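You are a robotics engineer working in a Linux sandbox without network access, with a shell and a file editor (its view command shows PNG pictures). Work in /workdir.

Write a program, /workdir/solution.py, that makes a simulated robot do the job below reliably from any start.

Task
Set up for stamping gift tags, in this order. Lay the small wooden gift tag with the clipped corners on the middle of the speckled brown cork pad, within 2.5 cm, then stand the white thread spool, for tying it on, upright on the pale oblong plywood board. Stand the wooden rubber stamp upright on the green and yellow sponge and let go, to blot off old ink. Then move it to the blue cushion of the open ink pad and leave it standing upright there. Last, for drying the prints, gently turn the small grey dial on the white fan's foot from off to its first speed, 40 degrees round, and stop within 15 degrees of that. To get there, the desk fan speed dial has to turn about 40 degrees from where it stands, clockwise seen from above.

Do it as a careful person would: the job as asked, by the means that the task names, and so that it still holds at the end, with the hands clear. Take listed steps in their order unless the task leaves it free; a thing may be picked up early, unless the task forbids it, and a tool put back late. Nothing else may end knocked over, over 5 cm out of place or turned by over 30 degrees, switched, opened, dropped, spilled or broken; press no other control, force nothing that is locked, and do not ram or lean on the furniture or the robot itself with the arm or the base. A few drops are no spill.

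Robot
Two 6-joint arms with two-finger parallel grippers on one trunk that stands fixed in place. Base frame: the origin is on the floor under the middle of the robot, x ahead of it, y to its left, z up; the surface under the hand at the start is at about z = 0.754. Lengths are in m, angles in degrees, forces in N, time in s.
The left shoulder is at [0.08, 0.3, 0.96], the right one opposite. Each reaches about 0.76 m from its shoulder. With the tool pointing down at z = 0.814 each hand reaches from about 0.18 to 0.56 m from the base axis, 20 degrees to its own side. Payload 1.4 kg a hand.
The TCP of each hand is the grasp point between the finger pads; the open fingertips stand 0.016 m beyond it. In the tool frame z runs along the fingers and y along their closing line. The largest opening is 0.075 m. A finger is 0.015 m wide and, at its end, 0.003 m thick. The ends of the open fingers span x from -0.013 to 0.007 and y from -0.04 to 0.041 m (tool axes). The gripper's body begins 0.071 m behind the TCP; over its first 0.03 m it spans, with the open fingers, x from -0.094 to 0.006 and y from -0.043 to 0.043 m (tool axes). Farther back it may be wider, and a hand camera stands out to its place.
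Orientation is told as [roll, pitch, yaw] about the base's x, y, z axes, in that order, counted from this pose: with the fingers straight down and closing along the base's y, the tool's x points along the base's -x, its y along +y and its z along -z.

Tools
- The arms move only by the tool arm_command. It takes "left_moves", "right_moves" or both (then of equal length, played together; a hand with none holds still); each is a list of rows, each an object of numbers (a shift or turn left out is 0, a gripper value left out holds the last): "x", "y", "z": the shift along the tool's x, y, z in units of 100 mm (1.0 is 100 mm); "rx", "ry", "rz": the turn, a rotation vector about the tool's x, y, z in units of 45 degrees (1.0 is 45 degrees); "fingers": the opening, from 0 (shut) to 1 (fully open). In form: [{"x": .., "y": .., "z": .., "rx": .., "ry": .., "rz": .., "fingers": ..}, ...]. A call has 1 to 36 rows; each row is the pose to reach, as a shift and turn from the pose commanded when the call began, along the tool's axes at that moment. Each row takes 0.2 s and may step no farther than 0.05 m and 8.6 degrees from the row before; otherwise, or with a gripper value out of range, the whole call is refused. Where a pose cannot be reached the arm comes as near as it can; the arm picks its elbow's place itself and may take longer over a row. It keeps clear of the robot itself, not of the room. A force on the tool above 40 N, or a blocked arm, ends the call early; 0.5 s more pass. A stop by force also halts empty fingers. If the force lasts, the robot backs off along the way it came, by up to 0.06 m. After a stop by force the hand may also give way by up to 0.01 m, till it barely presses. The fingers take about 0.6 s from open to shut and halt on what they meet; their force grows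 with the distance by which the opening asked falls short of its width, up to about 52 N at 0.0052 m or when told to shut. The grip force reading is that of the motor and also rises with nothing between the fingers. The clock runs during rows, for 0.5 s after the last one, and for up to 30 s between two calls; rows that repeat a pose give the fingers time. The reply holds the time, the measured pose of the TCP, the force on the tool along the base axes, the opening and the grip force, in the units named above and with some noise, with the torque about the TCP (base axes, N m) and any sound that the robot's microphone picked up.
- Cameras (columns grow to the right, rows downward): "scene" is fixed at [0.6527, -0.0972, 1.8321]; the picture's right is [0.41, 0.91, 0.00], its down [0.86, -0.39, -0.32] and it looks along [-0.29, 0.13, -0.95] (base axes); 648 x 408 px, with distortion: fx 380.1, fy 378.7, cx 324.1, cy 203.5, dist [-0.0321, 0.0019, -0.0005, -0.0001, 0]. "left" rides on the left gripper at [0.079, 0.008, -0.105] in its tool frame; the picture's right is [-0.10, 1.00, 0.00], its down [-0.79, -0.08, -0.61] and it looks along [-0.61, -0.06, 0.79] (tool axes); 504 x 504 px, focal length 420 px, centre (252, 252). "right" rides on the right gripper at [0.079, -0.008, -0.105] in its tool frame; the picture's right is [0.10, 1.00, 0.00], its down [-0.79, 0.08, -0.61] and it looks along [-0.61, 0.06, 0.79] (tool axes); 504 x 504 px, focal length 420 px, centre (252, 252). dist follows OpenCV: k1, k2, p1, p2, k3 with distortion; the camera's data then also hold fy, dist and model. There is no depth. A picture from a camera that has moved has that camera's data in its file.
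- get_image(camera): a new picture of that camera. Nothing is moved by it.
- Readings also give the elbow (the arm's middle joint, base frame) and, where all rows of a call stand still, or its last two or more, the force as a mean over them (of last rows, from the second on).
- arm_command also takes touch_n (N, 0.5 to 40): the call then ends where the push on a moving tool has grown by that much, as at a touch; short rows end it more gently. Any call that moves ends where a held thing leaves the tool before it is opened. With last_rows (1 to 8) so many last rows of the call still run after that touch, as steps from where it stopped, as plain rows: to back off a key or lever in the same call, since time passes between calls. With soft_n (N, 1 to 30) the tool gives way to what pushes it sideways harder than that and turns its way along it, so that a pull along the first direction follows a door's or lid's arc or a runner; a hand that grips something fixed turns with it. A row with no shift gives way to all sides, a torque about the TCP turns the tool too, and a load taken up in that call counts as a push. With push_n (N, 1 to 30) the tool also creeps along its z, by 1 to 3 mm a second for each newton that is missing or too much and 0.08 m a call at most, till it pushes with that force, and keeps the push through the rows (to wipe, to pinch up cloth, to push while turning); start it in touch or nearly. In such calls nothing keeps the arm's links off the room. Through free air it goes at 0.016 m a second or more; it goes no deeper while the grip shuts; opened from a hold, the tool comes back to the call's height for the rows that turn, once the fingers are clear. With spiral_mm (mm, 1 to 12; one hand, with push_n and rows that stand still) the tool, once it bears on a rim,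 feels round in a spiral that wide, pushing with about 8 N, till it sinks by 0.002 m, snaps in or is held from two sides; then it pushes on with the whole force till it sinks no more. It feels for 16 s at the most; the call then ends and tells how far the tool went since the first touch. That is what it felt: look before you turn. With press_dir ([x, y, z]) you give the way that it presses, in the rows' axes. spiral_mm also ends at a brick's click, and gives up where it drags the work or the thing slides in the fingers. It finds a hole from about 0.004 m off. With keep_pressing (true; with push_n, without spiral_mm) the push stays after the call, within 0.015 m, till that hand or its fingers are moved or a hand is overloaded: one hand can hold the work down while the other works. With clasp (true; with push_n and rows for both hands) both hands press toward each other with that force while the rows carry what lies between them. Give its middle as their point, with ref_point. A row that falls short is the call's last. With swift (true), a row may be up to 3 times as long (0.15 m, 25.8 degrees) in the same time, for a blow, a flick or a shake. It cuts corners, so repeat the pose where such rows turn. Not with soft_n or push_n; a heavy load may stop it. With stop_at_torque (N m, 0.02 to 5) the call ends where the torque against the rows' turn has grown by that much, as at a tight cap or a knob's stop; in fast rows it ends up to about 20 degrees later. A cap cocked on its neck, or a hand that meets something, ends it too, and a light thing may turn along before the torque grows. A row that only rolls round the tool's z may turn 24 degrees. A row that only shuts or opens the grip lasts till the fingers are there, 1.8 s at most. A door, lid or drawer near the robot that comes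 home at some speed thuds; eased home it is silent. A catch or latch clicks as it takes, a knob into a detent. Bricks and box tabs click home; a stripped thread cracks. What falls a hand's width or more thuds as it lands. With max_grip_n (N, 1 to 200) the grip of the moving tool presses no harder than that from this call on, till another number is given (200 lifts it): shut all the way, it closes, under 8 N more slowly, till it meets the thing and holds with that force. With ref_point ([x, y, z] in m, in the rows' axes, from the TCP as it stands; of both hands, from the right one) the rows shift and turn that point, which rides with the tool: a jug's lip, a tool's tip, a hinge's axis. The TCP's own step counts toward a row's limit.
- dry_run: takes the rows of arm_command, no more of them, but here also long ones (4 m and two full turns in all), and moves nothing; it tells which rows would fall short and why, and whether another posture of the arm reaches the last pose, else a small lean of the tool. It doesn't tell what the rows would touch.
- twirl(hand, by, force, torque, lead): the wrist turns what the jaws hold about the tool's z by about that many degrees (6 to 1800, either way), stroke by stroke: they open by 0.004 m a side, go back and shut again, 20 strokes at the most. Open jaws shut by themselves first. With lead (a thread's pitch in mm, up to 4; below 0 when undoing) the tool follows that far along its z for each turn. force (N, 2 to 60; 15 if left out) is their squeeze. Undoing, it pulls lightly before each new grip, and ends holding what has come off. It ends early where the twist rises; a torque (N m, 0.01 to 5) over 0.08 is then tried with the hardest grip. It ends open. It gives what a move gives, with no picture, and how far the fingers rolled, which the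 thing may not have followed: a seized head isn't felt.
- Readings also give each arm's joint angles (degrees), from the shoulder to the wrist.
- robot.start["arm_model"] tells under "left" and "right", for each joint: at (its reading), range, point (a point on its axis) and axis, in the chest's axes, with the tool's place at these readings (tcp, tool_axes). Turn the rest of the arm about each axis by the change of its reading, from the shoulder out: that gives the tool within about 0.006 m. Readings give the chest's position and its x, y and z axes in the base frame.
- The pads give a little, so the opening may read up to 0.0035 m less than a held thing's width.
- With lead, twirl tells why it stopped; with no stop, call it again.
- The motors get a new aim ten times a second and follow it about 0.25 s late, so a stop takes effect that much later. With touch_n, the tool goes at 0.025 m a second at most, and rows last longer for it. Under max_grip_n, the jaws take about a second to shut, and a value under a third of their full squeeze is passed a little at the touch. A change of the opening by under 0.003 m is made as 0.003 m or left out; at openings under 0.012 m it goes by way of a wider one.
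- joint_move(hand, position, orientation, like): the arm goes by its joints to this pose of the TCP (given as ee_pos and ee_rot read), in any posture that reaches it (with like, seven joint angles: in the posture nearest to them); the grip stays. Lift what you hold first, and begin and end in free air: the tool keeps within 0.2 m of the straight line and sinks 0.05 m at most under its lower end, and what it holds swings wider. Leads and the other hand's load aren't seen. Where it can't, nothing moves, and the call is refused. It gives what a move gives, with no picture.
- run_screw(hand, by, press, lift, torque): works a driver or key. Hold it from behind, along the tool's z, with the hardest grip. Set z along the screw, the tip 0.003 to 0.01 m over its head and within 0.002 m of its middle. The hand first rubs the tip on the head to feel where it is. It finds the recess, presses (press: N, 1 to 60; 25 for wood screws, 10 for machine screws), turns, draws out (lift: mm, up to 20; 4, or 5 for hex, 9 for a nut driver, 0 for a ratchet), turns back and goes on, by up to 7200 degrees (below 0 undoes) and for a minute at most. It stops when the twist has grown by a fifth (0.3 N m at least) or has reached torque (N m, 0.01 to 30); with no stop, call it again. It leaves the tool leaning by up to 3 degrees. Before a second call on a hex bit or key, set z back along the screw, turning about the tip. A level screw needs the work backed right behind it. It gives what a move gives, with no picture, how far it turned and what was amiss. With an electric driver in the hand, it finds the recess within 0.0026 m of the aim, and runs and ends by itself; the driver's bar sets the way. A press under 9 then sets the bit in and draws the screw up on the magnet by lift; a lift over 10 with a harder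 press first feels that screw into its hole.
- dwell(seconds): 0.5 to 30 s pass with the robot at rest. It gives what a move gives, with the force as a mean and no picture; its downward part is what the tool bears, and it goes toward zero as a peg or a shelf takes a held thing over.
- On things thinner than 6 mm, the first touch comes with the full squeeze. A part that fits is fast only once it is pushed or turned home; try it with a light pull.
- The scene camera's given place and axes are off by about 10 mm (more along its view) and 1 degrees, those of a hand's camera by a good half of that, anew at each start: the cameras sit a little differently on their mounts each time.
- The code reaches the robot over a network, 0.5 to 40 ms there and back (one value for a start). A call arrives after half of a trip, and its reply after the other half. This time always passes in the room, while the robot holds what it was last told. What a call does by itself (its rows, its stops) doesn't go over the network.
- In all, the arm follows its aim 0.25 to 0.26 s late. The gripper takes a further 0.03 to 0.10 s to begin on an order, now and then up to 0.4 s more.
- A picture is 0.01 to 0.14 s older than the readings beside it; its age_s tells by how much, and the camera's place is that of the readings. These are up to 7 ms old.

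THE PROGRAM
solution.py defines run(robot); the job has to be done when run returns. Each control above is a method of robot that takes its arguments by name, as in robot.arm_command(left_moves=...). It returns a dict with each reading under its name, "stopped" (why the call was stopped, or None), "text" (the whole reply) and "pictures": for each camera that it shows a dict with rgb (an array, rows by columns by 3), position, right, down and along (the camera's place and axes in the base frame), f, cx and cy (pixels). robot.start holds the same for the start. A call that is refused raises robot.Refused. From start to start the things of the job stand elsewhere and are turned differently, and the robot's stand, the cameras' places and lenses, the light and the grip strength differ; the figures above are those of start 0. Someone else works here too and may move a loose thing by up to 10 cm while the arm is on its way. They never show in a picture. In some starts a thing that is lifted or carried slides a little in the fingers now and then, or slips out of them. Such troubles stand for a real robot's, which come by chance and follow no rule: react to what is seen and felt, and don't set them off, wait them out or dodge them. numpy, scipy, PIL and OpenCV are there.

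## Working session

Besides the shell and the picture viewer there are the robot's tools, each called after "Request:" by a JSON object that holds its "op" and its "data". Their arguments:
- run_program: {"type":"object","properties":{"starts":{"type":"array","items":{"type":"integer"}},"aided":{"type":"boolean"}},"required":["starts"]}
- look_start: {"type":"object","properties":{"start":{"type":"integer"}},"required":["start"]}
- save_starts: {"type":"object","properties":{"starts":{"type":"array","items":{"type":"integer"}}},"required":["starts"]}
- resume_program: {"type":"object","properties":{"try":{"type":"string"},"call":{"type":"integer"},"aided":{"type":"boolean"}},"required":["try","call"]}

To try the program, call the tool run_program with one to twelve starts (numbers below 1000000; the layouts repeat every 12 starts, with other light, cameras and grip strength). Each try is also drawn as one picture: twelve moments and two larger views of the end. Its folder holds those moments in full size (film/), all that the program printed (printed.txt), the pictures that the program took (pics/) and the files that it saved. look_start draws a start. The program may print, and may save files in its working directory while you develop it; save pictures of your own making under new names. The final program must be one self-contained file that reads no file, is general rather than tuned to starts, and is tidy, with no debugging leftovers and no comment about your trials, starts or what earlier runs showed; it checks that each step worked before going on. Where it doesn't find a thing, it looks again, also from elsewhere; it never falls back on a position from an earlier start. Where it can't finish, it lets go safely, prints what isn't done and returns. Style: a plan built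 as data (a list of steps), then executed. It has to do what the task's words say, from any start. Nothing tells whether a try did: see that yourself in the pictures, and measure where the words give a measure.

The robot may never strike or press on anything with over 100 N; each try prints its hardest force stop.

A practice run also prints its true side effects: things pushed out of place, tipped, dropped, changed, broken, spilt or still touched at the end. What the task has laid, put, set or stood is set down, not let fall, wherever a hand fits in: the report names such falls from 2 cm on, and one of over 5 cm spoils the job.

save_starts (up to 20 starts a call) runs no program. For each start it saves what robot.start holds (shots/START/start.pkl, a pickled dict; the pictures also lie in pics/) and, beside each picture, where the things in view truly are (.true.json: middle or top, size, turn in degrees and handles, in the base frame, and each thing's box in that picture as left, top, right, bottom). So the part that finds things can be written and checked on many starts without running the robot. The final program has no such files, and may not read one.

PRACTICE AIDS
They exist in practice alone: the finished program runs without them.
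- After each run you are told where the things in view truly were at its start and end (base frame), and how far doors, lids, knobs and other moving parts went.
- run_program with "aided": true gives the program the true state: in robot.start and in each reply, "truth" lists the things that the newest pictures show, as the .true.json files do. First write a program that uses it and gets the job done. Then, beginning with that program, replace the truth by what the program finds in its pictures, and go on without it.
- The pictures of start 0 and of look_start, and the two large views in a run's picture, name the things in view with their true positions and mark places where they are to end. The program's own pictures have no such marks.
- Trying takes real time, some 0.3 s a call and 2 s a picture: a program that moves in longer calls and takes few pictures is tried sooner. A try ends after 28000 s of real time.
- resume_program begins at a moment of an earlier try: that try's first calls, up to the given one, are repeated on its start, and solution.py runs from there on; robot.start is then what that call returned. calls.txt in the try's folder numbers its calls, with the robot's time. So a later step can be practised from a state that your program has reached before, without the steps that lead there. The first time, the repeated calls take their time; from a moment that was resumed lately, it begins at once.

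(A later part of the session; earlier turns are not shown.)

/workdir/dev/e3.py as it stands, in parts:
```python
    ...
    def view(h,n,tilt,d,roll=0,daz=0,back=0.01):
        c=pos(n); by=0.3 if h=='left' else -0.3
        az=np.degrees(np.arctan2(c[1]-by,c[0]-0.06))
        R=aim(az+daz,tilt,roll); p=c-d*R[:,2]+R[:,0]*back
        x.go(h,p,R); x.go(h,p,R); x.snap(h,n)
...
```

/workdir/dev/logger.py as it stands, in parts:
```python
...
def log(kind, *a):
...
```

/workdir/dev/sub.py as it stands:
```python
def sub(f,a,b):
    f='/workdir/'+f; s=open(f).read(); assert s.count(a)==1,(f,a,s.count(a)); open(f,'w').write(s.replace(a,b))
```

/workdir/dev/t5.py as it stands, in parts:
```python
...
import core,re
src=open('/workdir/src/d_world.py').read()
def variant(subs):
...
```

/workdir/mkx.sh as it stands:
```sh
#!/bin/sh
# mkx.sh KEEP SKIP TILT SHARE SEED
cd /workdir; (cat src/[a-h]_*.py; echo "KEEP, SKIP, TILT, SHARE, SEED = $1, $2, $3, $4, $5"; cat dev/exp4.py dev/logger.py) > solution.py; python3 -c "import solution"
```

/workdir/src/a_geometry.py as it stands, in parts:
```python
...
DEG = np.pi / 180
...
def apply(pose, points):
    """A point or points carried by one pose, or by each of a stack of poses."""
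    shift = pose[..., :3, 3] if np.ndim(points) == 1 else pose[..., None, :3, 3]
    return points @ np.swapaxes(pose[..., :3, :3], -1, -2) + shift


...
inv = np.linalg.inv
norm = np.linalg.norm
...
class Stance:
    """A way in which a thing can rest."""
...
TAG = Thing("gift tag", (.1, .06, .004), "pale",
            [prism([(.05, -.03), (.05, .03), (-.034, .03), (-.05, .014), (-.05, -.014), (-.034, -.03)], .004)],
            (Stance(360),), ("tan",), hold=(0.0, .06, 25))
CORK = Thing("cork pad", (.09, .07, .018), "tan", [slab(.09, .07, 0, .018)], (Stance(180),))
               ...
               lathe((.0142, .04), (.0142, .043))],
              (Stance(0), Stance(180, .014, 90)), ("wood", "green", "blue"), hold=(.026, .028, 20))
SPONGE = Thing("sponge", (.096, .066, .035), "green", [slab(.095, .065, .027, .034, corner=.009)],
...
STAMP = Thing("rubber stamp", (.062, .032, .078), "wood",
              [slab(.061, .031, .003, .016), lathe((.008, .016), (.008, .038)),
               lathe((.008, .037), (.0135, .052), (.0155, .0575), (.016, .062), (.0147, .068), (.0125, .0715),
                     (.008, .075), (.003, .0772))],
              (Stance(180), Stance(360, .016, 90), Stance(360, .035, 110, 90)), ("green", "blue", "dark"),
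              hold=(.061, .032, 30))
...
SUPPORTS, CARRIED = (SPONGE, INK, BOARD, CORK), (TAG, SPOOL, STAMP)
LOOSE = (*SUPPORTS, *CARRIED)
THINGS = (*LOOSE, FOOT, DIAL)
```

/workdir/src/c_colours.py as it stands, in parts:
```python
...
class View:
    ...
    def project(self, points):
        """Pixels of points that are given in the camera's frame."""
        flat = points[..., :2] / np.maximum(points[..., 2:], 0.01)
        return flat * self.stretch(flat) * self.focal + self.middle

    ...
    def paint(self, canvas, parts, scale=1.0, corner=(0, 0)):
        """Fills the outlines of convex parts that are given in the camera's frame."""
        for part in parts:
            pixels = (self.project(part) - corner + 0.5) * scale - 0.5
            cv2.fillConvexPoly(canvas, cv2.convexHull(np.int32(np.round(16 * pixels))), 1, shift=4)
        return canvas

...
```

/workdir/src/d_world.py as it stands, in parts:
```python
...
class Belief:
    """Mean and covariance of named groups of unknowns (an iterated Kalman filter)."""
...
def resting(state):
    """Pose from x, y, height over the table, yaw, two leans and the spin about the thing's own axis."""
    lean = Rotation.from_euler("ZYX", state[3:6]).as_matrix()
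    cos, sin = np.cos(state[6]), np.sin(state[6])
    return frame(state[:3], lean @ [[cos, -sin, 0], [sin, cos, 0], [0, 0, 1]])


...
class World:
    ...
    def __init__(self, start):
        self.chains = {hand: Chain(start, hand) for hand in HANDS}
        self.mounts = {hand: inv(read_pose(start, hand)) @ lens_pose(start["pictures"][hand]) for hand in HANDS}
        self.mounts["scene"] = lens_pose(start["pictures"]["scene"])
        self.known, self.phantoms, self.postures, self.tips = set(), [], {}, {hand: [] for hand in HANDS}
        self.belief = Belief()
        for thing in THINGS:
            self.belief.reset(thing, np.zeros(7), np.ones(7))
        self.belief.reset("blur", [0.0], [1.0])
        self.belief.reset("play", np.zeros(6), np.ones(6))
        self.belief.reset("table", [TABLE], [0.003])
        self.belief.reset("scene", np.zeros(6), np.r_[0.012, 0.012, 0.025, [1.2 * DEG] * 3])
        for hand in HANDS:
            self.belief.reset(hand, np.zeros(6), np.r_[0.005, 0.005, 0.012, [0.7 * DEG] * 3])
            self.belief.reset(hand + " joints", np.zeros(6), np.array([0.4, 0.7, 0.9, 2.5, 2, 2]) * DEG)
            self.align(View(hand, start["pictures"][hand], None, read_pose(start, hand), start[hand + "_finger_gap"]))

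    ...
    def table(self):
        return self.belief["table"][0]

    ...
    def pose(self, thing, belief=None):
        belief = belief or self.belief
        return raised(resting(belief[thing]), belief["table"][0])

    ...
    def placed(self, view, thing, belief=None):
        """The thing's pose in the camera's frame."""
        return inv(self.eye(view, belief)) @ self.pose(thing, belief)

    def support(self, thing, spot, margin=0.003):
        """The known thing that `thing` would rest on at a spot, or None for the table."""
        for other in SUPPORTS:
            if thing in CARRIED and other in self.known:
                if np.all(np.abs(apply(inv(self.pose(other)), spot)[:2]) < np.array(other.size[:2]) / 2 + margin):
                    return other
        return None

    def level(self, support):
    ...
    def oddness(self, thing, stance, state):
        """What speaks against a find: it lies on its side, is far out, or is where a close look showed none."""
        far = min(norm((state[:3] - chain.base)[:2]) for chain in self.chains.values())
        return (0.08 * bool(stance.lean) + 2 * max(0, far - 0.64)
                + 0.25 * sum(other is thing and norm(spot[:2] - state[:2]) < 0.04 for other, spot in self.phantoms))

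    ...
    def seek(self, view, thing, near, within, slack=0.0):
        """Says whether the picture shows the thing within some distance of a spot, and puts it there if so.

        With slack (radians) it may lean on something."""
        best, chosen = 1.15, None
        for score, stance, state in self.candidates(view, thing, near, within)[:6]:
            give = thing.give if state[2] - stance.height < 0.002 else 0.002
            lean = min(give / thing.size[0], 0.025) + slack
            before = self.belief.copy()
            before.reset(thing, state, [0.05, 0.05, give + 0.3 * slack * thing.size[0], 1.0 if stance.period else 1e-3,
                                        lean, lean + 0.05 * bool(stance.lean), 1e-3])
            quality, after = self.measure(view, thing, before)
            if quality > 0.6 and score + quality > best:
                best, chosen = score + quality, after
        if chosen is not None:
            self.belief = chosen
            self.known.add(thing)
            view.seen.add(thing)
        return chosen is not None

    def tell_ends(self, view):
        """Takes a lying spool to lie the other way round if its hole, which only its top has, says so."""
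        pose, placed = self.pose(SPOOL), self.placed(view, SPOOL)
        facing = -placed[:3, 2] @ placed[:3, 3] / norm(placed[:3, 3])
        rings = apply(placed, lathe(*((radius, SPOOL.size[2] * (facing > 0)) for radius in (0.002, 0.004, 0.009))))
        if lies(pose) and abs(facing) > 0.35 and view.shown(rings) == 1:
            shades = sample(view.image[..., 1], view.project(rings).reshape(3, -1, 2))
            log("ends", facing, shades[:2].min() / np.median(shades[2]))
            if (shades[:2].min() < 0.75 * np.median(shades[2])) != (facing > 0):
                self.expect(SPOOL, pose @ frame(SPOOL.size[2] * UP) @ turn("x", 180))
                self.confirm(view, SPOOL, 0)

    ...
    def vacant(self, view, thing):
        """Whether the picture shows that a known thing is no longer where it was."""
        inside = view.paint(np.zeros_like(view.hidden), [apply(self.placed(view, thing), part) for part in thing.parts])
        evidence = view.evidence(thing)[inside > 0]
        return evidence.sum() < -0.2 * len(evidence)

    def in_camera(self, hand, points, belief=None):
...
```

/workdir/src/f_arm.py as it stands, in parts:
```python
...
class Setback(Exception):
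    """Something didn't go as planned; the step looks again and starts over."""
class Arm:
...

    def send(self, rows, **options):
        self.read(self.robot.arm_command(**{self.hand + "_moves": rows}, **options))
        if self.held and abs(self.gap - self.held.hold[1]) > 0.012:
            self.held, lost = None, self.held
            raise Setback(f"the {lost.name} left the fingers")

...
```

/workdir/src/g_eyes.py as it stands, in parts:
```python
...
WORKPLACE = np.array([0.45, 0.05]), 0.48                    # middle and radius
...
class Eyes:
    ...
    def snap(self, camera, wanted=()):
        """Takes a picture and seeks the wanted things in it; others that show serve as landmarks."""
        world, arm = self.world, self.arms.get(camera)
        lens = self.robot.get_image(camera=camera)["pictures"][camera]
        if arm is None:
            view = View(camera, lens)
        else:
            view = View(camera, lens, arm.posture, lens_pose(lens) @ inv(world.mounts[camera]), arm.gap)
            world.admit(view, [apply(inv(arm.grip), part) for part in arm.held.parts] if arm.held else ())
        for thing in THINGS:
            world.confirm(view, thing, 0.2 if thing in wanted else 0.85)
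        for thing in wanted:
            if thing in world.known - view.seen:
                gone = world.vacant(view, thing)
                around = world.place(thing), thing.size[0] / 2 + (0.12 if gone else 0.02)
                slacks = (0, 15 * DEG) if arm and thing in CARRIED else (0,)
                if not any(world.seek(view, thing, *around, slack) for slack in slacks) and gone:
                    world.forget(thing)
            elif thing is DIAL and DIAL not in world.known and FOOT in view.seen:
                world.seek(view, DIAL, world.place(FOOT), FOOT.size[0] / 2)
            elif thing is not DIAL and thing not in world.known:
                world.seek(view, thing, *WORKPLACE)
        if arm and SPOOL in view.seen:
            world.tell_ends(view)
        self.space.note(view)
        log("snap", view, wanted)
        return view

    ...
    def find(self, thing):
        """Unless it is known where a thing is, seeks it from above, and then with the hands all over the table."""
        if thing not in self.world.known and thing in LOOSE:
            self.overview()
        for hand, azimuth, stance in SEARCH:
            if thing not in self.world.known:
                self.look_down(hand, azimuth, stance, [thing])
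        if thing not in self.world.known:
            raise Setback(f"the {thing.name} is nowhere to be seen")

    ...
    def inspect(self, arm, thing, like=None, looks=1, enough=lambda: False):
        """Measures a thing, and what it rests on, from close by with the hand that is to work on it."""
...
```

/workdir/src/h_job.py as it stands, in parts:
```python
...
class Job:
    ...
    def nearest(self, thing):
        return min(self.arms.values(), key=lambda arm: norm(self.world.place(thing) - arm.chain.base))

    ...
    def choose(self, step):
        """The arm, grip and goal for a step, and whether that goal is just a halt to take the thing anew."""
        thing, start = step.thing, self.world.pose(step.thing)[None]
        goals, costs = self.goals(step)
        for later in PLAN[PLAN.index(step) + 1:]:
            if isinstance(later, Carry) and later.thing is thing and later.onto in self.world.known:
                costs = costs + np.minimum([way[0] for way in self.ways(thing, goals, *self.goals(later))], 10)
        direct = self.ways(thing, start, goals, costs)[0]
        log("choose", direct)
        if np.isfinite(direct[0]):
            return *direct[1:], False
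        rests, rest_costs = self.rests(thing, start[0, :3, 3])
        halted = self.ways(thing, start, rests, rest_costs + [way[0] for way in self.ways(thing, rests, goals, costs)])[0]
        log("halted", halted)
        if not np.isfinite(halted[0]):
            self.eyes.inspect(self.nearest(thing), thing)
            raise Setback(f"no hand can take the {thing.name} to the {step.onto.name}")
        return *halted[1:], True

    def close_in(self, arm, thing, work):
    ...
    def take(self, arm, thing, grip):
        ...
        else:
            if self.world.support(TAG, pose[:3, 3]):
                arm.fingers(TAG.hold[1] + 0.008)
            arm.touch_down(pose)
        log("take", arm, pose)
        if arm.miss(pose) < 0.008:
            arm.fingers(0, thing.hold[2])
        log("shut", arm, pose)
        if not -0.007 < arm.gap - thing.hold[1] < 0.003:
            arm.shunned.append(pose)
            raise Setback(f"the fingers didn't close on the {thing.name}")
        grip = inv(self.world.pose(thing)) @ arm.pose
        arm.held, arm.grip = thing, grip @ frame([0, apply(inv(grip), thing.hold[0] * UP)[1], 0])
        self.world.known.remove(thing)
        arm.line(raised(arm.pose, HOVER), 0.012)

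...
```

View /workdir/v/a.png

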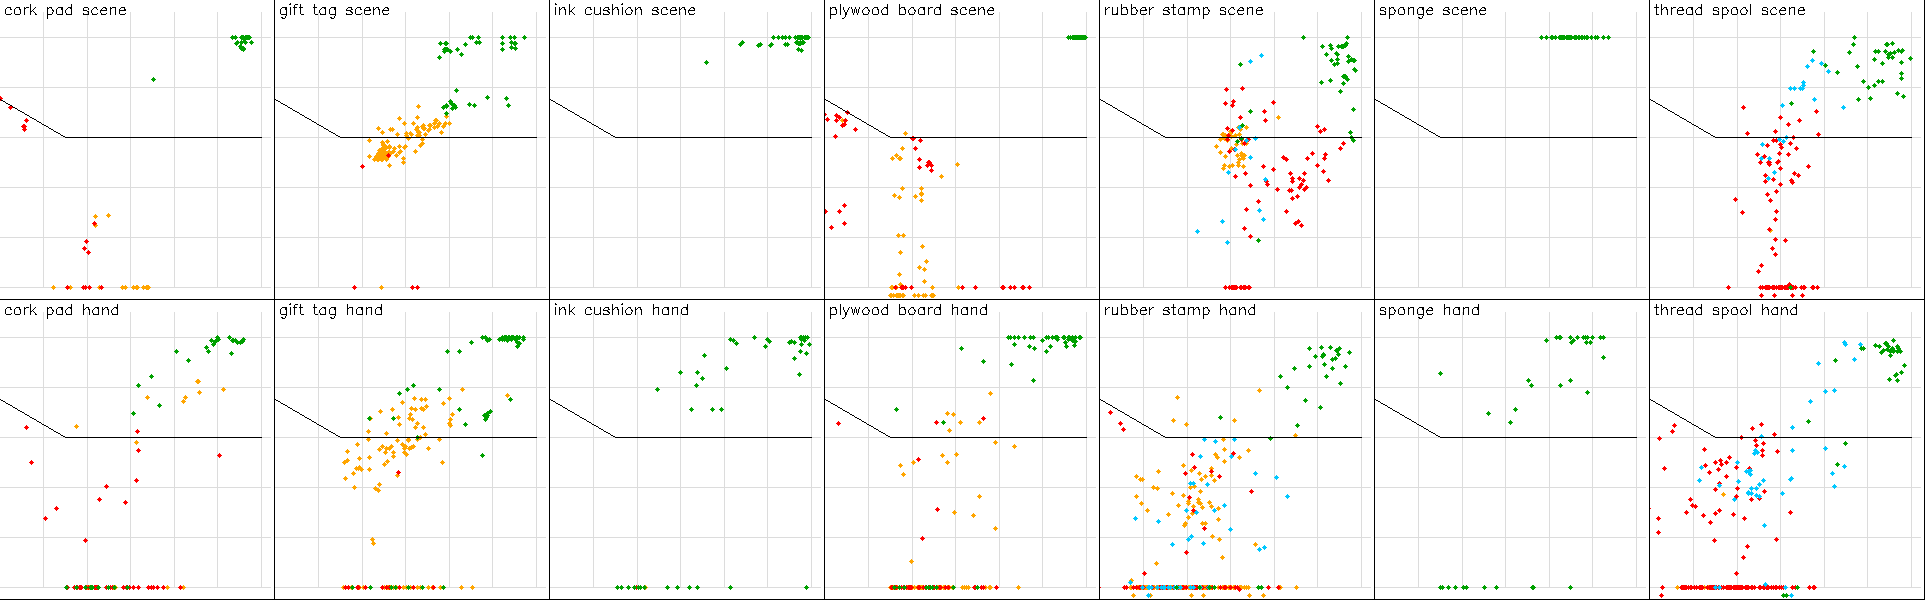

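```bash
cd /workdir/dev; python3 - <<'E'
from sub import sub
sub('src/a_geometry.py','''(Stance(360),), ("tan",), hold''','''(Stance(360),), ("tan", "green", "blue"), hold''')
sub('src/a_geometry.py','''("wood", "green", "blue"), hold=(.026, .028, 20))''','''("wood", "pale", "tan", "green", "blue"), hold=(.034, .028, 20))''')
sub('src/d_world.py','''    def support(self, thing, spot, margin=0.003):
        """The known thing that `thing` would rest on at a spot, or None for the table."""
        for other in SUPPORTS:
            if thing in CARRIED and other in self.known:
                if np.all(np.abs(apply(inv(self.pose(other)), spot)[:2]) < np.array(other.size[:2]) / 2 + margin):
                    return other
        return None
''','''    def under(self, spot, things, margin):
        """Those of the things that are known to lie at a spot."""
        return [thing for thing in things if thing in self.known
                and np.all(np.abs(apply(inv(self.pose(thing)), spot)[:2]) < np.array(thing.size[:2]) / 2 + margin)]

    def support(self, thing, spot, margin=0.003):
        """The known thing that `thing` would rest on at a spot, or None for the table."""
        return next(iter(self.under(spot, SUPPORTS if thing in CARRIED else (), margin)), None)
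''')
sub('src/d_world.py','''        """What speaks against a find: it lies on its side, is far out, or is where a close look showed none."""
        far = min(norm((state[:3] - chain.base)[:2]) for chain in self.chains.values())
        return (0.08 * bool(stance.lean) + 2 * max(0, far - 0.64)
''','''        """What speaks against a find: it has fallen, is far out, is some other thing, or was shown to be false."""
        far = min(norm((state[:3] - chain.base)[:2]) for chain in self.chains.values())
        others = self.under(apply(resting(state), thing.middle), SUPPORTS + (TAG,) * (thing is STAMP), 0.005)
        return (0.08 * bool(stance.lean) + 2 * max(0, far - 0.64)
                + any(other is not thing and other.colour not in thing.backdrops for other in others)
''')
sub('src/d_world.py','''        best, chosen = 1.15, None
''','''        best, chosen = self.bars[thing], None
''')
sub('src/d_world.py','''            if quality > 0.6 and score + quality > best:''','''            log("seek", thing.name, stance.lean, round(score, 2), round(quality, 2), slack) if quality > 0.4 and score + quality > 1.1 else None
            if quality > 0.5 and score + quality > best:''')
sub('src/d_world.py','''        self.belief = Belief()
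        for thing in THINGS:''','''        self.bars = {thing: 1.42 if thing in LOOSE else 1.2 for thing in THINGS}     # how good a find must be
        self.belief = Belief()
        for thing in THINGS:''')
sub('src/d_world.py','''        inside = view.paint(np.zeros_like(view.hidden), [apply(self.placed(view, thing), part) for part in thing.parts])
        evidence = view.evidence(thing)[inside > 0]
        return evidence.sum() < -0.2 * len(evidence)
''','''        parts = [apply(self.placed(view, thing), part) for part in thing.parts]
        inside = view.paint(np.zeros_like(view.hidden), parts)
        whole = cv2.contourArea(cv2.convexHull(np.float32(view.project(np.vstack(parts)))))
        return view.evidence(thing)[inside > 0].sum() < -0.2 * whole
''')
sub('src/g_eyes.py','''                slacks = (0, 15 * DEG)''','''                around = WORKPLACE if not arm and thing in SUPPORTS else around
                slacks = (0, 15 * DEG)''')
sub('src/g_eyes.py','''            raise Setback(f"the {thing.name} is nowhere to be seen")''','''            self.world.bars[thing] = max(self.world.bars[thing] - 0.15, 1.1)
            raise Setback(f"the {thing.name} is nowhere to be seen")''')
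sub('src/f_arm.py','''        if self.held and abs(self.gap - self.held.hold[1]) > 0.012:''','''        if self.held and not self.fits(self.held):''')
sub('src/f_arm.py','''    def send(self, rows''','''    def fits(self, thing):
        """Whether the fingers stand as far apart as they do with the thing between them."""
        return -0.014 < self.gap - thing.hold[1] < 0.003

    def send(self, rows''')
sub('src/h_job.py','''        if not -0.007 < arm.gap - thing.hold[1] < 0.003:''','''        if not arm.fits(thing):''')
sub('src/h_job.py','''        if np.isfinite(direct[0]):
            return *direct[1:], False
''','''        if direct[0] < 4:
            return *direct[1:], False
''')
sub('src/h_job.py','''        if not np.isfinite(halted[0]):
            self.eyes.inspect(self.nearest(thing), thing)
            raise Setback(f"no hand can take the {thing.name} to the {step.onto.name}")
        return *halted[1:], True
''','''        if not np.isfinite(min(direct[0], halted[0])):
            self.eyes.inspect(self.nearest(thing), thing)
            raise Setback(f"no hand can take the {thing.name} to the {step.onto.name}")
        return (*halted[1:], True) if halted[0] + 2 < direct[0] else (*direct[1:], False)
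''')
sub('src/d_world.py','shades[:2].min() < 0.75 *','shades[:2].min() < 0.81 *')
sub('src/d_world.py','''lean, lean + 0.05 * bool(stance.lean), 1e-3])''','''lean, lean + 0.05 * bool(stance.lean and thing is STAMP), 1e-3])''')
E
python3 t3.py | tail -12; cd ..; sh mkx.sh "[2]" 0 50 "(0.1,0.7)" 0
```

```text
13 1  miss-stamp
19 7  miss-stamp
28 4  miss-stamp
31 7  miss-stamp
38 2  miss-spool
40 4  miss-stamp
43 7  miss-pad
50 2  miss-board
52 4  miss-stamp
55 7  miss-pad WRONG-rubber stamp [138. 524.]
56 8  miss-board WRONG-gift tag [132. 195.]
178.45807719230652
```

Request:
{"op": "run_program", "data": {"starts": [31,32,33,34], "aided": true}}

```text
start 31: the program ran to its end; ended at 327 s after 173 calls; force stops 0; side effects: none; picture: runs/026_start31/film.png
truly, at the start (base frame, m): plywood gift tag middle [0.408, 0.111, 0.762], turned -90.0 degrees; cork pad middle [0.495, 0.305, 0.769], turned -97.0 degrees; thread spool middle [0.375, 0.249, 0.781], turned 153.0 degrees; plywood base board middle [0.64, 0.301, 0.764], turned 2.0 degrees; rubber stamp middle [0.362, -0.235, 0.799], turned -49.0 degrees; sponge middle [0.29, -0.021, 0.776]; ink top [0.522, 0.108, 0.774], turned -1.0 degrees; desk fan speed dial middle [0.665, -0.18, 0.807], turned to 0.0 degrees (shut 0.0, open 120.0); ice-cream stick middle [0.519, 0.455, 0.806], turned -65.0 degrees; rough wood block middle [0.512, 0.478, 0.782], turned -77.0 degrees; ink pad middle [0.523, 0.144, 0.768], turned -1.0 degrees; hot glue gun middle [0.515, -0.054, 0.81], turned 142.0 degrees; desk fan vanes middle [0.693, -0.18, 1.025], turned to 0.0 degrees (shut 0.0, open 180.0); desk fan middle [0.735, -0.18, 0.959], turned -90.0 degrees; marker pen middle [0.745, 0.29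, 0.769], turned -104.0 degrees; pin tin middle [0.775, 0.47, 0.768], turned -90.0 degrees
truly, at the end (base frame, m): plywood gift tag middle [0.408, 0.111, 0.762], turned -90.0 degrees; cork pad middle [0.495, 0.305, 0.769], turned -97.0 degrees; thread spool middle [0.375, 0.249, 0.781], turned 153.0 degrees; plywood base board middle [0.64, 0.301, 0.764], turned 2.0 degrees; rubber stamp middle [0.29, -0.015, 0.831], turned 106.0 degrees; sponge middle [0.29, -0.021, 0.776]; ink top [0.522, 0.108, 0.774], turned -1.0 degrees; desk fan speed dial middle [0.665, -0.18, 0.807], turned to 0.0 degrees (shut 0.0, open 120.0); rough wood block middle [0.512, 0.478, 0.782], turned -77.0 degrees; ice-cream stick middle [0.519, 0.455, 0.806], turned -65.0 degrees; chequered paper vanes middle [0.53, 0.865, 0.769], its own corners [[0.421, 0.916, 0.765], [0.479, 0.756, 0.764], [0.536, 0.862, 0.765], [0.581, 0.974, 0.764]], 79% lying open
truly, parts that move: desk fan speed dial turns from 0 (shut) to 120 (open) degrees: 0 at the start, 0 to 0 on the way, 0 at the end; desk fan vanes turns from 0 (shut) to 180 (open) degrees: 0 at the start, 0 to 0 on the way, 0 at the end; glue gun trigger slides from 0 (shut) to 12 (open) mm: -0 at the start, -0 to -0 on the way, -0 at the end; glue gun switch slides from 0 (shut) to 8 (open) mm: 0 at the start, 0 to 0 on the way, 0 at the end
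DROP rubber stamp [ 0.363 -0.161  0.87 ]
Setback: the rubber stamp left the fingers.
Done: put the rubber stamp on the sponge.
Setback: the sponge is nowhere to be seen.
Setback: the sponge is nowhere to be seen.
Done: put the rubber stamp on the sponge.

start 32: the program ran to its end; ended at 151 s after 56 calls; force stops 0; side effects: stamp tipped; stamp was dropped, not set down; rubber stamp was let fall 7 cm into its place; picture: runs/026_start32/film.png
truly, at the start (base frame, m): plywood gift tag middle [0.431, 0.106, 0.762], turned -90.0 degrees; cork pad middle [0.418, 0.305, 0.769], turned 157.0 degrees; thread spool middle [0.365, 0.138, 0.781], turned 77.0 degrees; plywood base board middle [0.561, 0.315, 0.764], turned -179.0 degrees; rubber stamp middle [0.417, -0.249, 0.799], turned -57.0 degrees; sponge middle [0.237, -0.028, 0.776]; ink top [0.585, 0.157, 0.774], turned -111.0 degrees; desk fan speed dial middle [0.665, -0.18, 0.807], turned to 0.0 degrees (shut 0.0, open 120.0); rough wood block middle [0.512, 0.478, 0.782], turned -77.0 degrees; hot glue gun middle [0.515, -0.054, 0.81], turned 142.0 degrees; ink pad middle [0.619, 0.144, 0.768], turned -111.0 degrees; desk fan vanes middle [0.693, -0.18, 1.025], turned to 0.0 degrees (shut 0.0, open 180.0); desk fan middle [0.735, -0.18, 0.959], turned -90.0 degrees; marker pen middle [0.745, 0.29, 0.769], turned -104.0 degrees; art brush middle [0.68, -0.56, 0.865], turned -80.0 degrees; pin tin middle [0.775, 0.47, 0.768], turned -90.0 degrees
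truly, at the end (base frame, m): plywood gift tag middle [0.431, 0.106, 0.762], turned -90.0 degrees; cork pad middle [0.418, 0.305, 0.769], turned 157.0 degrees; thread spool middle [0.365, 0.138, 0.781], turned 77.0 degrees; plywood base board middle [0.561, 0.315, 0.764], turned -179.0 degrees; rubber stamp middle [0.216, -0.178, 0.776], turned -88.0 degrees; sponge middle [0.237, -0.028, 0.776]; ink top [0.585, 0.157, 0.774], turned -111.0 degrees; desk fan speed dial middle [0.665, -0.18, 0.807], turned to 0.0 degrees (shut 0.0, open 120.0); rough wood block middle [0.512, 0.478, 0.782], turned -77.0 degrees; ice-cream stick middle [0.519, 0.455, 0.806], turned -65.0 degrees; art brush middle [0.68, -0.56, 0.865], turned -80.0 degrees; chequered paper vanes middle [0.53, 0.865, 0.769], its own corners [[0.421, 0.916, 0.765], [0.479, 0.756, 0.764], [0.536, 0.862, 0.765], [0.581, 0.974, 0.764]], 79% lying open
truly, parts that move: desk fan speed dial turns from 0 (shut) to 120 (open) degrees: 0 at the start, 0 to 0 on the way, 0 at the end; desk fan vanes turns from 0 (shut) to 180 (open) degrees: 0 at the start, 0 to 0 on the way, 0 at the end; glue gun trigger slides from 0 (shut) to 12 (open) mm: -0 at the start, -0 to -0 on the way, -0 at the end; glue gun switch slides from 0 (shut) to 8 (open) mm: 0 at the start, 0 to 0 on the way, 0 at the end
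DROP rubber stamp [ 0.323 -0.175  0.875]
Setback: the rubber stamp left the fingers.
Setback: no hand can take the rubber stamp to the sponge.
Setback: no hand can take the rubber stamp to the sponge.
Setback: no hand can take the rubber stamp to the sponge.
Setback: no hand can take the rubber stamp to the sponge.
Setback: no hand can take the rubber stamp to the sponge.
Setback: no hand can take the rubber stamp to the sponge.
Setback: no hand can take the rubber stamp to the sponge.
Setback: no hand can take the rubber stamp to the sponge.
Setback: no hand can take the rubber stamp to the sponge.
Not done: put the rubber stamp on the sponge.

start 33: the program ran to its end; ended at 308 s after 194 calls; force stops 0; side effects: none; picture: runs/026_start33/film.png
truly, at the start (base frame, m): plywood gift tag middle [0.476, 0.137, 0.762], turned -90.0 degrees; cork pad middle [0.446, 0.32, 0.769], turned -85.0 degrees; thread spool middle [0.369, 0.186, 0.781], turned 32.0 degrees; plywood base board middle [0.584, 0.295, 0.764], turned 141.0 degrees; rubber stamp middle [0.294, -0.066, 0.799], turned 173.0 degrees; sponge middle [0.289, 0.031, 0.776]; ink top [0.599, 0.108, 0.775], turned -75.0 degrees; desk fan speed dial middle [0.665, -0.18, 0.807], turned to 0.0 degrees (shut 0.0, open 120.0); ice-cream stick middle [0.519, 0.455, 0.806], turned -65.0 degrees; rough wood block middle [0.512, 0.478, 0.782], turned -77.0 degrees; hot glue gun middle [0.515, -0.054, 0.81], turned 142.0 degrees; ink pad middle [0.634, 0.117, 0.771], turned -75.0 degrees; desk fan vanes middle [0.693, -0.18, 1.025], turned to 0.0 degrees (shut 0.0, open 180.0); desk fan middle [0.735, -0.18, 0.959], turned -90.0 degrees; marker pen middle [0.745, 0.29, 0.769],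 turned -104.0 degrees; art brush middle [0.68, -0.56, 0.865], turned -80.0 degrees
truly, at the end (base frame, m): plywood gift tag middle [0.476, 0.137, 0.762], turned -90.0 degrees; cork pad middle [0.446, 0.32, 0.769], turned -85.0 degrees; thread spool middle [0.369, 0.186, 0.781], turned 32.0 degrees; plywood base board middle [0.584, 0.295, 0.764], turned 141.0 degrees; rubber stamp middle [0.258, 0.062, 0.831], turned -175.0 degrees; sponge middle [0.256, 0.061, 0.776]; ink top [0.599, 0.108, 0.775], turned -75.0 degrees; desk fan speed dial middle [0.665, -0.18, 0.807], turned to 0.0 degrees (shut 0.0, open 120.0); ice-cream stick middle [0.519, 0.455, 0.806], turned -65.0 degrees; rough wood block middle [0.512, 0.478, 0.782], turned -77.0 degrees; art brush middle [0.68, -0.56, 0.865], turned -80.0 degrees
truly, parts that move: desk fan speed dial turns from 0 (shut) to 120 (open) degrees: 0 at the start, 0 to 0 on the way, 0 at the end; desk fan vanes turns from 0 (shut) to 180 (open) degrees: 0 at the start, 0 to 0 on the way, 0 at the end; glue gun switch slides from 0 (shut) to 8 (open) mm: 0 at the start, 0 to 0 on the way, 0 at the end; glue gun trigger slides from 0 (shut) to 12 (open) mm: -0 at the start, -0 to -0 on the way, -0 at the end
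Setback: the sponge is nowhere to be seen.
Setback: the sponge is nowhere to be seen.
Done: put the rubber stamp on the sponge.

start 34: the program ran to its end; ended at 137 s after 70 calls; force stops 0; side effects: none; picture: runs/026_start34/film.png
truly, at the start (base frame, m): plywood gift tag middle [0.507, 0.093, 0.762], turned -90.0 degrees; cork pad middle [0.478, 0.26, 0.769], turned 125.0 degrees; thread spool middle [0.28, 0.125, 0.781], turned 34.0 degrees; plywood base board middle [0.662, 0.262, 0.764], turned 160.0 degrees; rubber stamp middle [0.338, -0.194, 0.799], turned 85.0 degrees; sponge middle [0.307, -0.036, 0.776]; ink top [0.754, 0.079, 0.778], turned 71.0 degrees; desk fan speed dial middle [0.715, -0.23, 0.807], turned to 0.0 degrees (shut 0.0, open 120.0); ice-cream stick middle [0.569, 0.405, 0.806], turned -65.0 degrees; rough wood block middle [0.562, 0.428, 0.782], turned -77.0 degrees; hot glue gun middle [0.563, -0.089, 0.81], turned 162.0 degrees; desk fan vanes middle [0.743, -0.23, 1.025], turned to 0.0 degrees (shut 0.0, open 180.0); desk fan middle [0.785, -0.23, 0.959], turned -90.0 degrees; ink pad middle [0.72, 0.09, 0.772], turned 71.0 degrees; marker pen middle [0.795, 0.24, 0.769], turned -104.0 degrees
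truly, at the end (base frame, m): plywood gift tag middle [0.507, 0.093, 0.762], turned -90.0 degrees; cork pad middle [0.478, 0.26, 0.769], turned 125.0 degrees; thread spool middle [0.28, 0.125, 0.781], turned 34.0 degrees; plywood base board middle [0.662, 0.262, 0.764], turned 160.0 degrees; rubber stamp middle [0.305, -0.03, 0.831], turned 32.0 degrees; sponge middle [0.307, -0.036, 0.776]; ink top [0.754, 0.079, 0.778], turned 71.0 degrees; desk fan speed dial middle [0.715, -0.23, 0.807], turned to 0.0 degrees (shut 0.0, open 120.0); rough wood block middle [0.562, 0.428, 0.782], turned -77.0 degrees; ice-cream stick middle [0.569, 0.405, 0.806], turned -65.0 degrees; chequered paper vanes middle [0.58, 0.815, 0.769], its own corners [[0.471, 0.866, 0.765], [0.529, 0.706, 0.764], [0.586, 0.812, 0.765], [0.631, 0.924, 0.764]], 79% lying open
truly, parts that move: desk fan speed dial turns from 0 (shut) to 120 (open) degrees: 0 at the start, 0 to 0 on the way, 0 at the end; desk fan vanes turns from 0 (shut) to 180 (open) degrees: 0 at the start, 0 to 0 on the way, 0 at the end; glue gun switch slides from 0 (shut) to 8 (open) mm: 0 at the start, 0 to 0 on the way, 0 at the end; glue gun trigger slides from 0 (shut) to 12 (open) mm: -0 at the start, -0 to -0 on the way, -0 at the end
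DROP rubber stamp [ 0.342 -0.119  0.874]
Setback: the rubber stamp left the fingers.
Done: put the rubber stamp on the sponge.
```

```bash
cd /workdir; for s in 31 33; do echo == $s; sed -n '/ put (.*err/,$p' runs/026_start$s/trace.txt | cut -c1-200 | grep -v touch | head -28; done; echo == 32; sed -n '/DROP/,$p' runs/026_start32/trace.txt | cut -c1-200 | head -24; echo == 34;  sed -n '/DROP/,$p' runs/026_start34/trace.txt | cut -c1-200 | grep -v touch; echo == 31;  sed -n '/DROP/,/ put (.*err/p' runs/026_start31/trace.txt | cut -c1-200 | grep -v touch
```

```text
== 31
[67 18s] put (0.270,-0.023,0.852 az74 t-0) err [ 0.5  1.9 -0.8] 0.5deg f [0.3 0.4 3.7] gap 0.0294
[71 19s] right (0.267,-0.026,0.930 az74 t0)  sponge*:-19,2 stamp*:-18,3
[71 19s] holds put the rubber stamp on the sponge [ 0.0056 -0.0018  0.0355] 0.9999844479563228 -0.01121973344260234
Done: put the rubber stamp on the sponge.
[73 19s] seek rubber stamp 0.0 0.95 0.69 0
[73 19s] seek rubber stamp 110 0.7 0.44 0
[73 19s] scene   MISSED-sponge-gone cushion*:-20,0 board*:-20,3 pad*:-20,3 tag*:-19,2 spool*:-19,2 stamp*:-31,15
[74 20s] scene   MISSED-sponge-gone cushion*:-20,-0 board*:-21,3 pad*:-21,3 tag*:-19,2 spool*:-19,2 stamp*:-31,15
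[76 20s] left (0.355,0.095,0.948 az-35 t38)  MISSED-sponge-gone foot
[78 20s] left (0.203,0.097,0.950 az-55 t1)  MISSED-sponge-gone
[80 21s] left (0.295,0.392,0.954 az21 t1)  MISSED-sponge-gone pad:-20,4
[82 21s] left (0.362,0.421,0.948 az22 t15)  MISSED-sponge-gone
[84 21s] left (0.391,0.453,0.949 az25 t38)  MISSED-sponge-gone
[87 22s] right (0.190,-0.082,0.950 az59 t-0)  MISSED-sponge-gone
[89 22s] right (0.308,-0.278,0.949 az6 t0)  MISSED-sponge-gone
[91 22s] right (0.386,-0.246,0.955 az9 t16)  MISSED-sponge-gone foot:-10,1
[93 23s] seek sponge 0.0 0.32 0.84 0.0
[93 23s] seek sponge 0.0 0.32 0.84 0.0
[93 23s] right (0.270,-0.154,0.950 az35 t0)  MISSED-sponge-gone
[95 24s] right (0.274,-0.060,0.950 az48 t14)  MISSED-sponge-gone board:-20,5 pad:-20,5
[97 24s] right (0.343,-0.075,0.947 az39 t38)  MISSED-sponge-gone cushion:-20,2 board:-20,4 pad:-20,5
[99 24s] right (0.415,-0.246,0.949 az8 t38)  MISSED-sponge-gone foot:-11,2
[102 25s] left (0.305,0.235,0.947 az-15 t1)  MISSED-sponge-gone cushion:-19,2 spool:-19,3
[104 25s] left (0.260,0.044,0.948 az-52 t15)  MISSED-sponge-gone
[106 26s] left (0.383,0.227,0.953 az-13 t15)  MISSED-sponge-gone cushion:-19,3 board:-20,4 pad:-20,4
[108 26s] left (0.418,0.268,0.946 az-5 t38)  MISSED-sponge-gone board:-20,4
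Setback: the sponge is nowhere to be seen.
[110 27s] seek rubber stamp 0.0 0.94 0.69 0
== 33
[48 12s] put (0.284,0.036,0.850 az-144 t0) err [ 0.8 -1.2 -0.8] 0.7deg f [-0.5 -1.   1.2] gap 0.0294
[52 12s] seek sponge 0.0 0.6 0.67 0
[52 12s] left (0.290,0.038,0.929 az-141 t-0)  MISSED-sponge-gone stamp*:-5,5
[55 13s] scene   MISSED-sponge-gone cushion*:-6,14 board*:-9,16 pad*:-11,14 tag*:-7,10 spool*:-9,8 stamp*:-6,4 foot
[57 13s] left (0.359,0.099,0.948 az-34 t36)  MISSED-sponge-gone foot
[59 13s] seek sponge 0.0 0.46 0.76 0.0
[59 13s] left (0.204,0.095,0.949 az-55 t1)  MISSED-sponge-gone stamp:-5,4
[61 14s] left (0.293,0.391,0.951 az21 t0)  MISSED-sponge-gone
[63 14s] left (0.363,0.422,0.952 az22 t15)  MISSED-sponge-gone pad:-8,14
[65 14s] left (0.390,0.453,0.948 az25 t38)  MISSED-sponge-gone
[68 15s] right (0.183,-0.085,0.949 az60 t-0)  MISSED-sponge-gone spool:-7,7 stamp:-4,3
[70 15s] right (0.310,-0.278,0.949 az5 t0)  MISSED-sponge-gone
[72 15s] right (0.383,-0.243,0.953 az10 t15)  MISSED-sponge-gone foot:2,12
[74 16s] right (0.267,-0.156,0.949 az35 t0)  MISSED-sponge-gone
[76 16s] right (0.278,-0.056,0.950 az48 t15)  MISSED-sponge-gone board:-7,15 tag:-5,9 stamp:-4,4
[78 17s] right (0.344,-0.076,0.948 az38 t38)  MISSED-sponge-gone cushion:-5,13 board:-7,14 tag:-6,9 spool:-7,8
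[80 17s] right (0.418,-0.250,0.951 az8 t38)  MISSED-sponge-gone foot:3,13
[83 18s] left (0.301,0.237,0.952 az-15 t-1)  MISSED-sponge-gone cushion:-5,13 tag:-6,10 spool:-7,8
[85 18s] left (0.260,0.043,0.948 az-52 t14)  MISSED-sponge-gone stamp:-4,4
[87 19s] left (0.383,0.230,0.950 az-13 t15)  MISSED-sponge-gone cushion:-5,13 tag:-6,10
[89 19s] left (0.419,0.267,0.947 az-5 t37)  MISSED-sponge-gone cushion:-5,13
Setback: the sponge is nowhere to be seen.
[91 19s] scene   MISSED-sponge-gone cushion*:-5,13 board*:-8,15 pad*:-9,14 tag*:-6,10 spool*:-8,8 stamp*:-5,4 foot
[93 20s] left (0.355,0.097,0.951 az-35 t37)  MISSED-sponge-gone foot
[95 20s] seek sponge 0.0 0.46 0.76 0.0
[95 20s] left (0.204,0.094,0.950 az-55 t1)  MISSED-sponge-gone stamp:-4,5
[97 21s] left (0.294,0.392,0.953 az22 t1)  MISSED-sponge-gone pad:-9,14
[99 21s] left (0.361,0.422,0.950 az22 t14)  MISSED-sponge-gone pad:-8,14
== 32
DROP rubber stamp [ 0.323 -0.175  0.875]
Setback: the rubber stamp left the fingers.
[43 14s] seek rubber stamp 90 0.9 0.92 0.0
[43 14s] seek rubber stamp 0.0 0.89 0.52 0.0
[43 14s] seek rubber stamp 110 0.76 0.54 0.0
[43 14s] seek rubber stamp 110 0.73 0.79 0.0
[43 14s] seek rubber stamp 0.0 0.73 0.71 0.0
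[43 14s] scene   sponge*:-3,3 cushion*:-2,4 board*:-1,4 pad*:-1,5 tag*:-2,3 spool*:-2,3 stamp*(lean91/89):-2,2 foot
[43 14s] choose inf
[43 19s] halted inf
[46 19s] seek rubber stamp 90 0.71 0.71 0
[46 20s] seek rubber stamp 90 0.71 0.75 0.2617993877991494
[46 20s] right (0.215,-0.178,0.841 az-1 t-1)  stamp*(lean91/89):3,-0
Setback: no hand can take the rubber stamp to the sponge.
[46 20s] choose inf
[46 24s] halted inf
[48 25s] right (0.218,-0.180,0.838 az8 t-0)  stamp*(lean91/89):2,0
Setback: no hand can take the rubber stamp to the sponge.
[48 25s] choose inf
[48 29s] halted inf
[49 30s] right (0.218,-0.180,0.838 az8 t-0)  stamp*(lean91/89):2,0
Setback: no hand can take the rubber stamp to the sponge.
[49 30s] choose inf
[49 35s] halted inf
== 34
DROP rubber stamp [ 0.342 -0.119  0.874]
Setback: the rubber stamp left the fingers.
[43 13s] seek rubber stamp 0.0 0.92 0.54 0.0
[43 13s] seek rubber stamp 90 0.9 0.93 0.0
[43 13s] seek rubber stamp 110 0.76 0.54 0.0
[43 13s] seek rubber stamp 0.0 0.76 0.64 0.0
[43 13s] seek rubber stamp 110 0.74 0.52 0.0
[43 13s] scene   sponge*:-4,3 cushion*:-2,9 board*:-7,8 pad*:-6,7 tag*:-5,5 spool*:-6,5 stamp*(lean92/89):-2,1
[43 13s] choose 4.6 right put (0.306,-0.038,0.860 az-56 t-70)
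[43 18s] halted 0.55 right put (0.308,-0.139,0.782 az-70 t0)
[46 18s] right (0.304,-0.218,0.842 az39 t-1)  stamp*(lean89/89):-2,3
[46 18s] holds put the rubber stamp on the sponge [-0.146   0.0606  0.017 ] 0.016238277954294236 0.12884759002015334
[46 19s] choose 3.4 right put (0.306,-0.038,0.859 az-56 t-75)
[48 19s] seek rubber stamp 90 0.77 0.7 0
[48 19s] right (0.283,-0.234,0.813 az42 t12)  stamp*(lean90/89):-3,2
[50 19s] take (0.284,-0.233,0.781 az41 t15) err [-0.3 -1.2 -0.8] 0.3deg f [-0.7 -0.2  1.3] gap 0.075
[51 19s] shut (0.284,-0.233,0.781 az41 t15) err [-2.2 -1.3 -2.6] 0.5deg f [0.4 0.6 0.5] gap 0.0304
[53 19s] right (0.278,-0.236,0.809 az42 t14)  MISSED-sponge HELD true-pred [ 3. -2.  0.] tilt 88 yaw -0
[53 20s] glance 1.0 0.12
[55 20s] right (0.289,-0.057,0.902 az-56 t-74)  MISSED-sponge spool:-6,5 HELD true-pred [ 3. -2. -3.] tilt 4 yaw -1
[57 20s] right (0.304,-0.037,0.898 az-56 t-75)  MISSED-sponge spool:-6,5 HELD true-pred [ 3. -2. -3.] tilt 4 yaw -1
[63 20s] put (0.305,-0.036,0.862 az-56 t-75) err [ 2.1  2.  -0.1] 1.1deg f [-2.9  0.1  3.3] gap 0.0302
[68 21s] right (0.306,-0.040,0.929 az-52 t-10)  MISSED-sponge stamp*:-1,-3
[68 21s] holds put the rubber stamp on the sponge [ 0.     -0.0011  0.035 ] 0.9998399727385843 -0.0005340345277509914
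Done: put the rubber stamp on the sponge.
[70 21s] scene   sponge*:-4,3 cushion*:-3,9 board*:-7,8 pad*:-6,7 tag*:-5,5 spool*:-6,5 stamp*:-3,2
[70 21s] holds put the rubber stamp on the sponge [ 0.0056 -0.002   0.0352] 0.9999469136449326 0.00032960282347294784
== 31
DROP rubber stamp [ 0.363 -0.161  0.87 ]
Setback: the rubber stamp left the fingers.
[43 12s] seek gift tag 0.0 0.81 0.7 0
[43 14s] seek rubber stamp 0.0 0.94 0.89 0.0
[43 14s] seek rubber stamp 0.0 0.82 0.43 0.0
[43 14s] seek rubber stamp 0.0 0.65 0.72 0.0
[43 14s] seek rubber stamp 0.0 0.64 0.74 0.0
[43 14s] scene   sponge*:-16,4 cushion*:-18,3 board*:-19,6 pad*:-19,6 tag*:-17,4 spool*:-18,4 stamp*:-16,6
[43 15s] choose 0.0 right put (0.270,-0.020,0.855 az34 t0)
[46 15s] right (0.273,-0.018,0.864 az33 t0)  sponge*:-16,4
[49 15s] right (0.402,-0.178,0.894 az111 t1)  stamp*:-19,3
[49 15s] holds put the rubber stamp on the sponge [-0.1801 -0.0863  0.002 ] 0.9999206999100048 0.1542673012657932
[49 16s] choose 0.0 right put (0.270,-0.022,0.855 az74 t0)
[52 17s] seek rubber stamp 0.0 0.73 0.68 0
[52 17s] seek rubber stamp 0.0 0.73 0.66 0.2617993877991494
[52 17s] right (0.395,-0.171,0.855 az-28 t-0)  MISSED-stamp
[53 17s] take (0.395,-0.170,0.821 az-28 t0) err [1.2 0.1 1.3] 0.4deg f [-0.9 -0.5  1.3] gap 0.075
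[54 17s] shut (0.395,-0.170,0.821 az-28 t0) err [-1.3 -0.4 -2.5] 0.7deg f [ 1.  -0.4  1.8] gap 0.0294
[56 17s] right (0.390,-0.172,0.845 az-28 t-1)  MISSED-sponge HELD true-pred [20. -1. -1.] tilt 1 yaw 2
[56 18s] glance 1.0 0.68
[58 18s] right (0.295,-0.024,0.888 az73 t-1)  sponge*:-19,3 HELD true-pred [19.  1. -2.] tilt 1 yaw 1
[60 18s] right (0.269,-0.023,0.889 az74 t-1)  sponge*:-19,3 HELD true-pred [19.  1. -3.] tilt 1 yaw 1
[67 18s] put (0.270,-0.023,0.852 az74 t-0) err [ 0.5  1.9 -0.8] 0.5deg f [0.3 0.4 3.7] gap 0.0294
```

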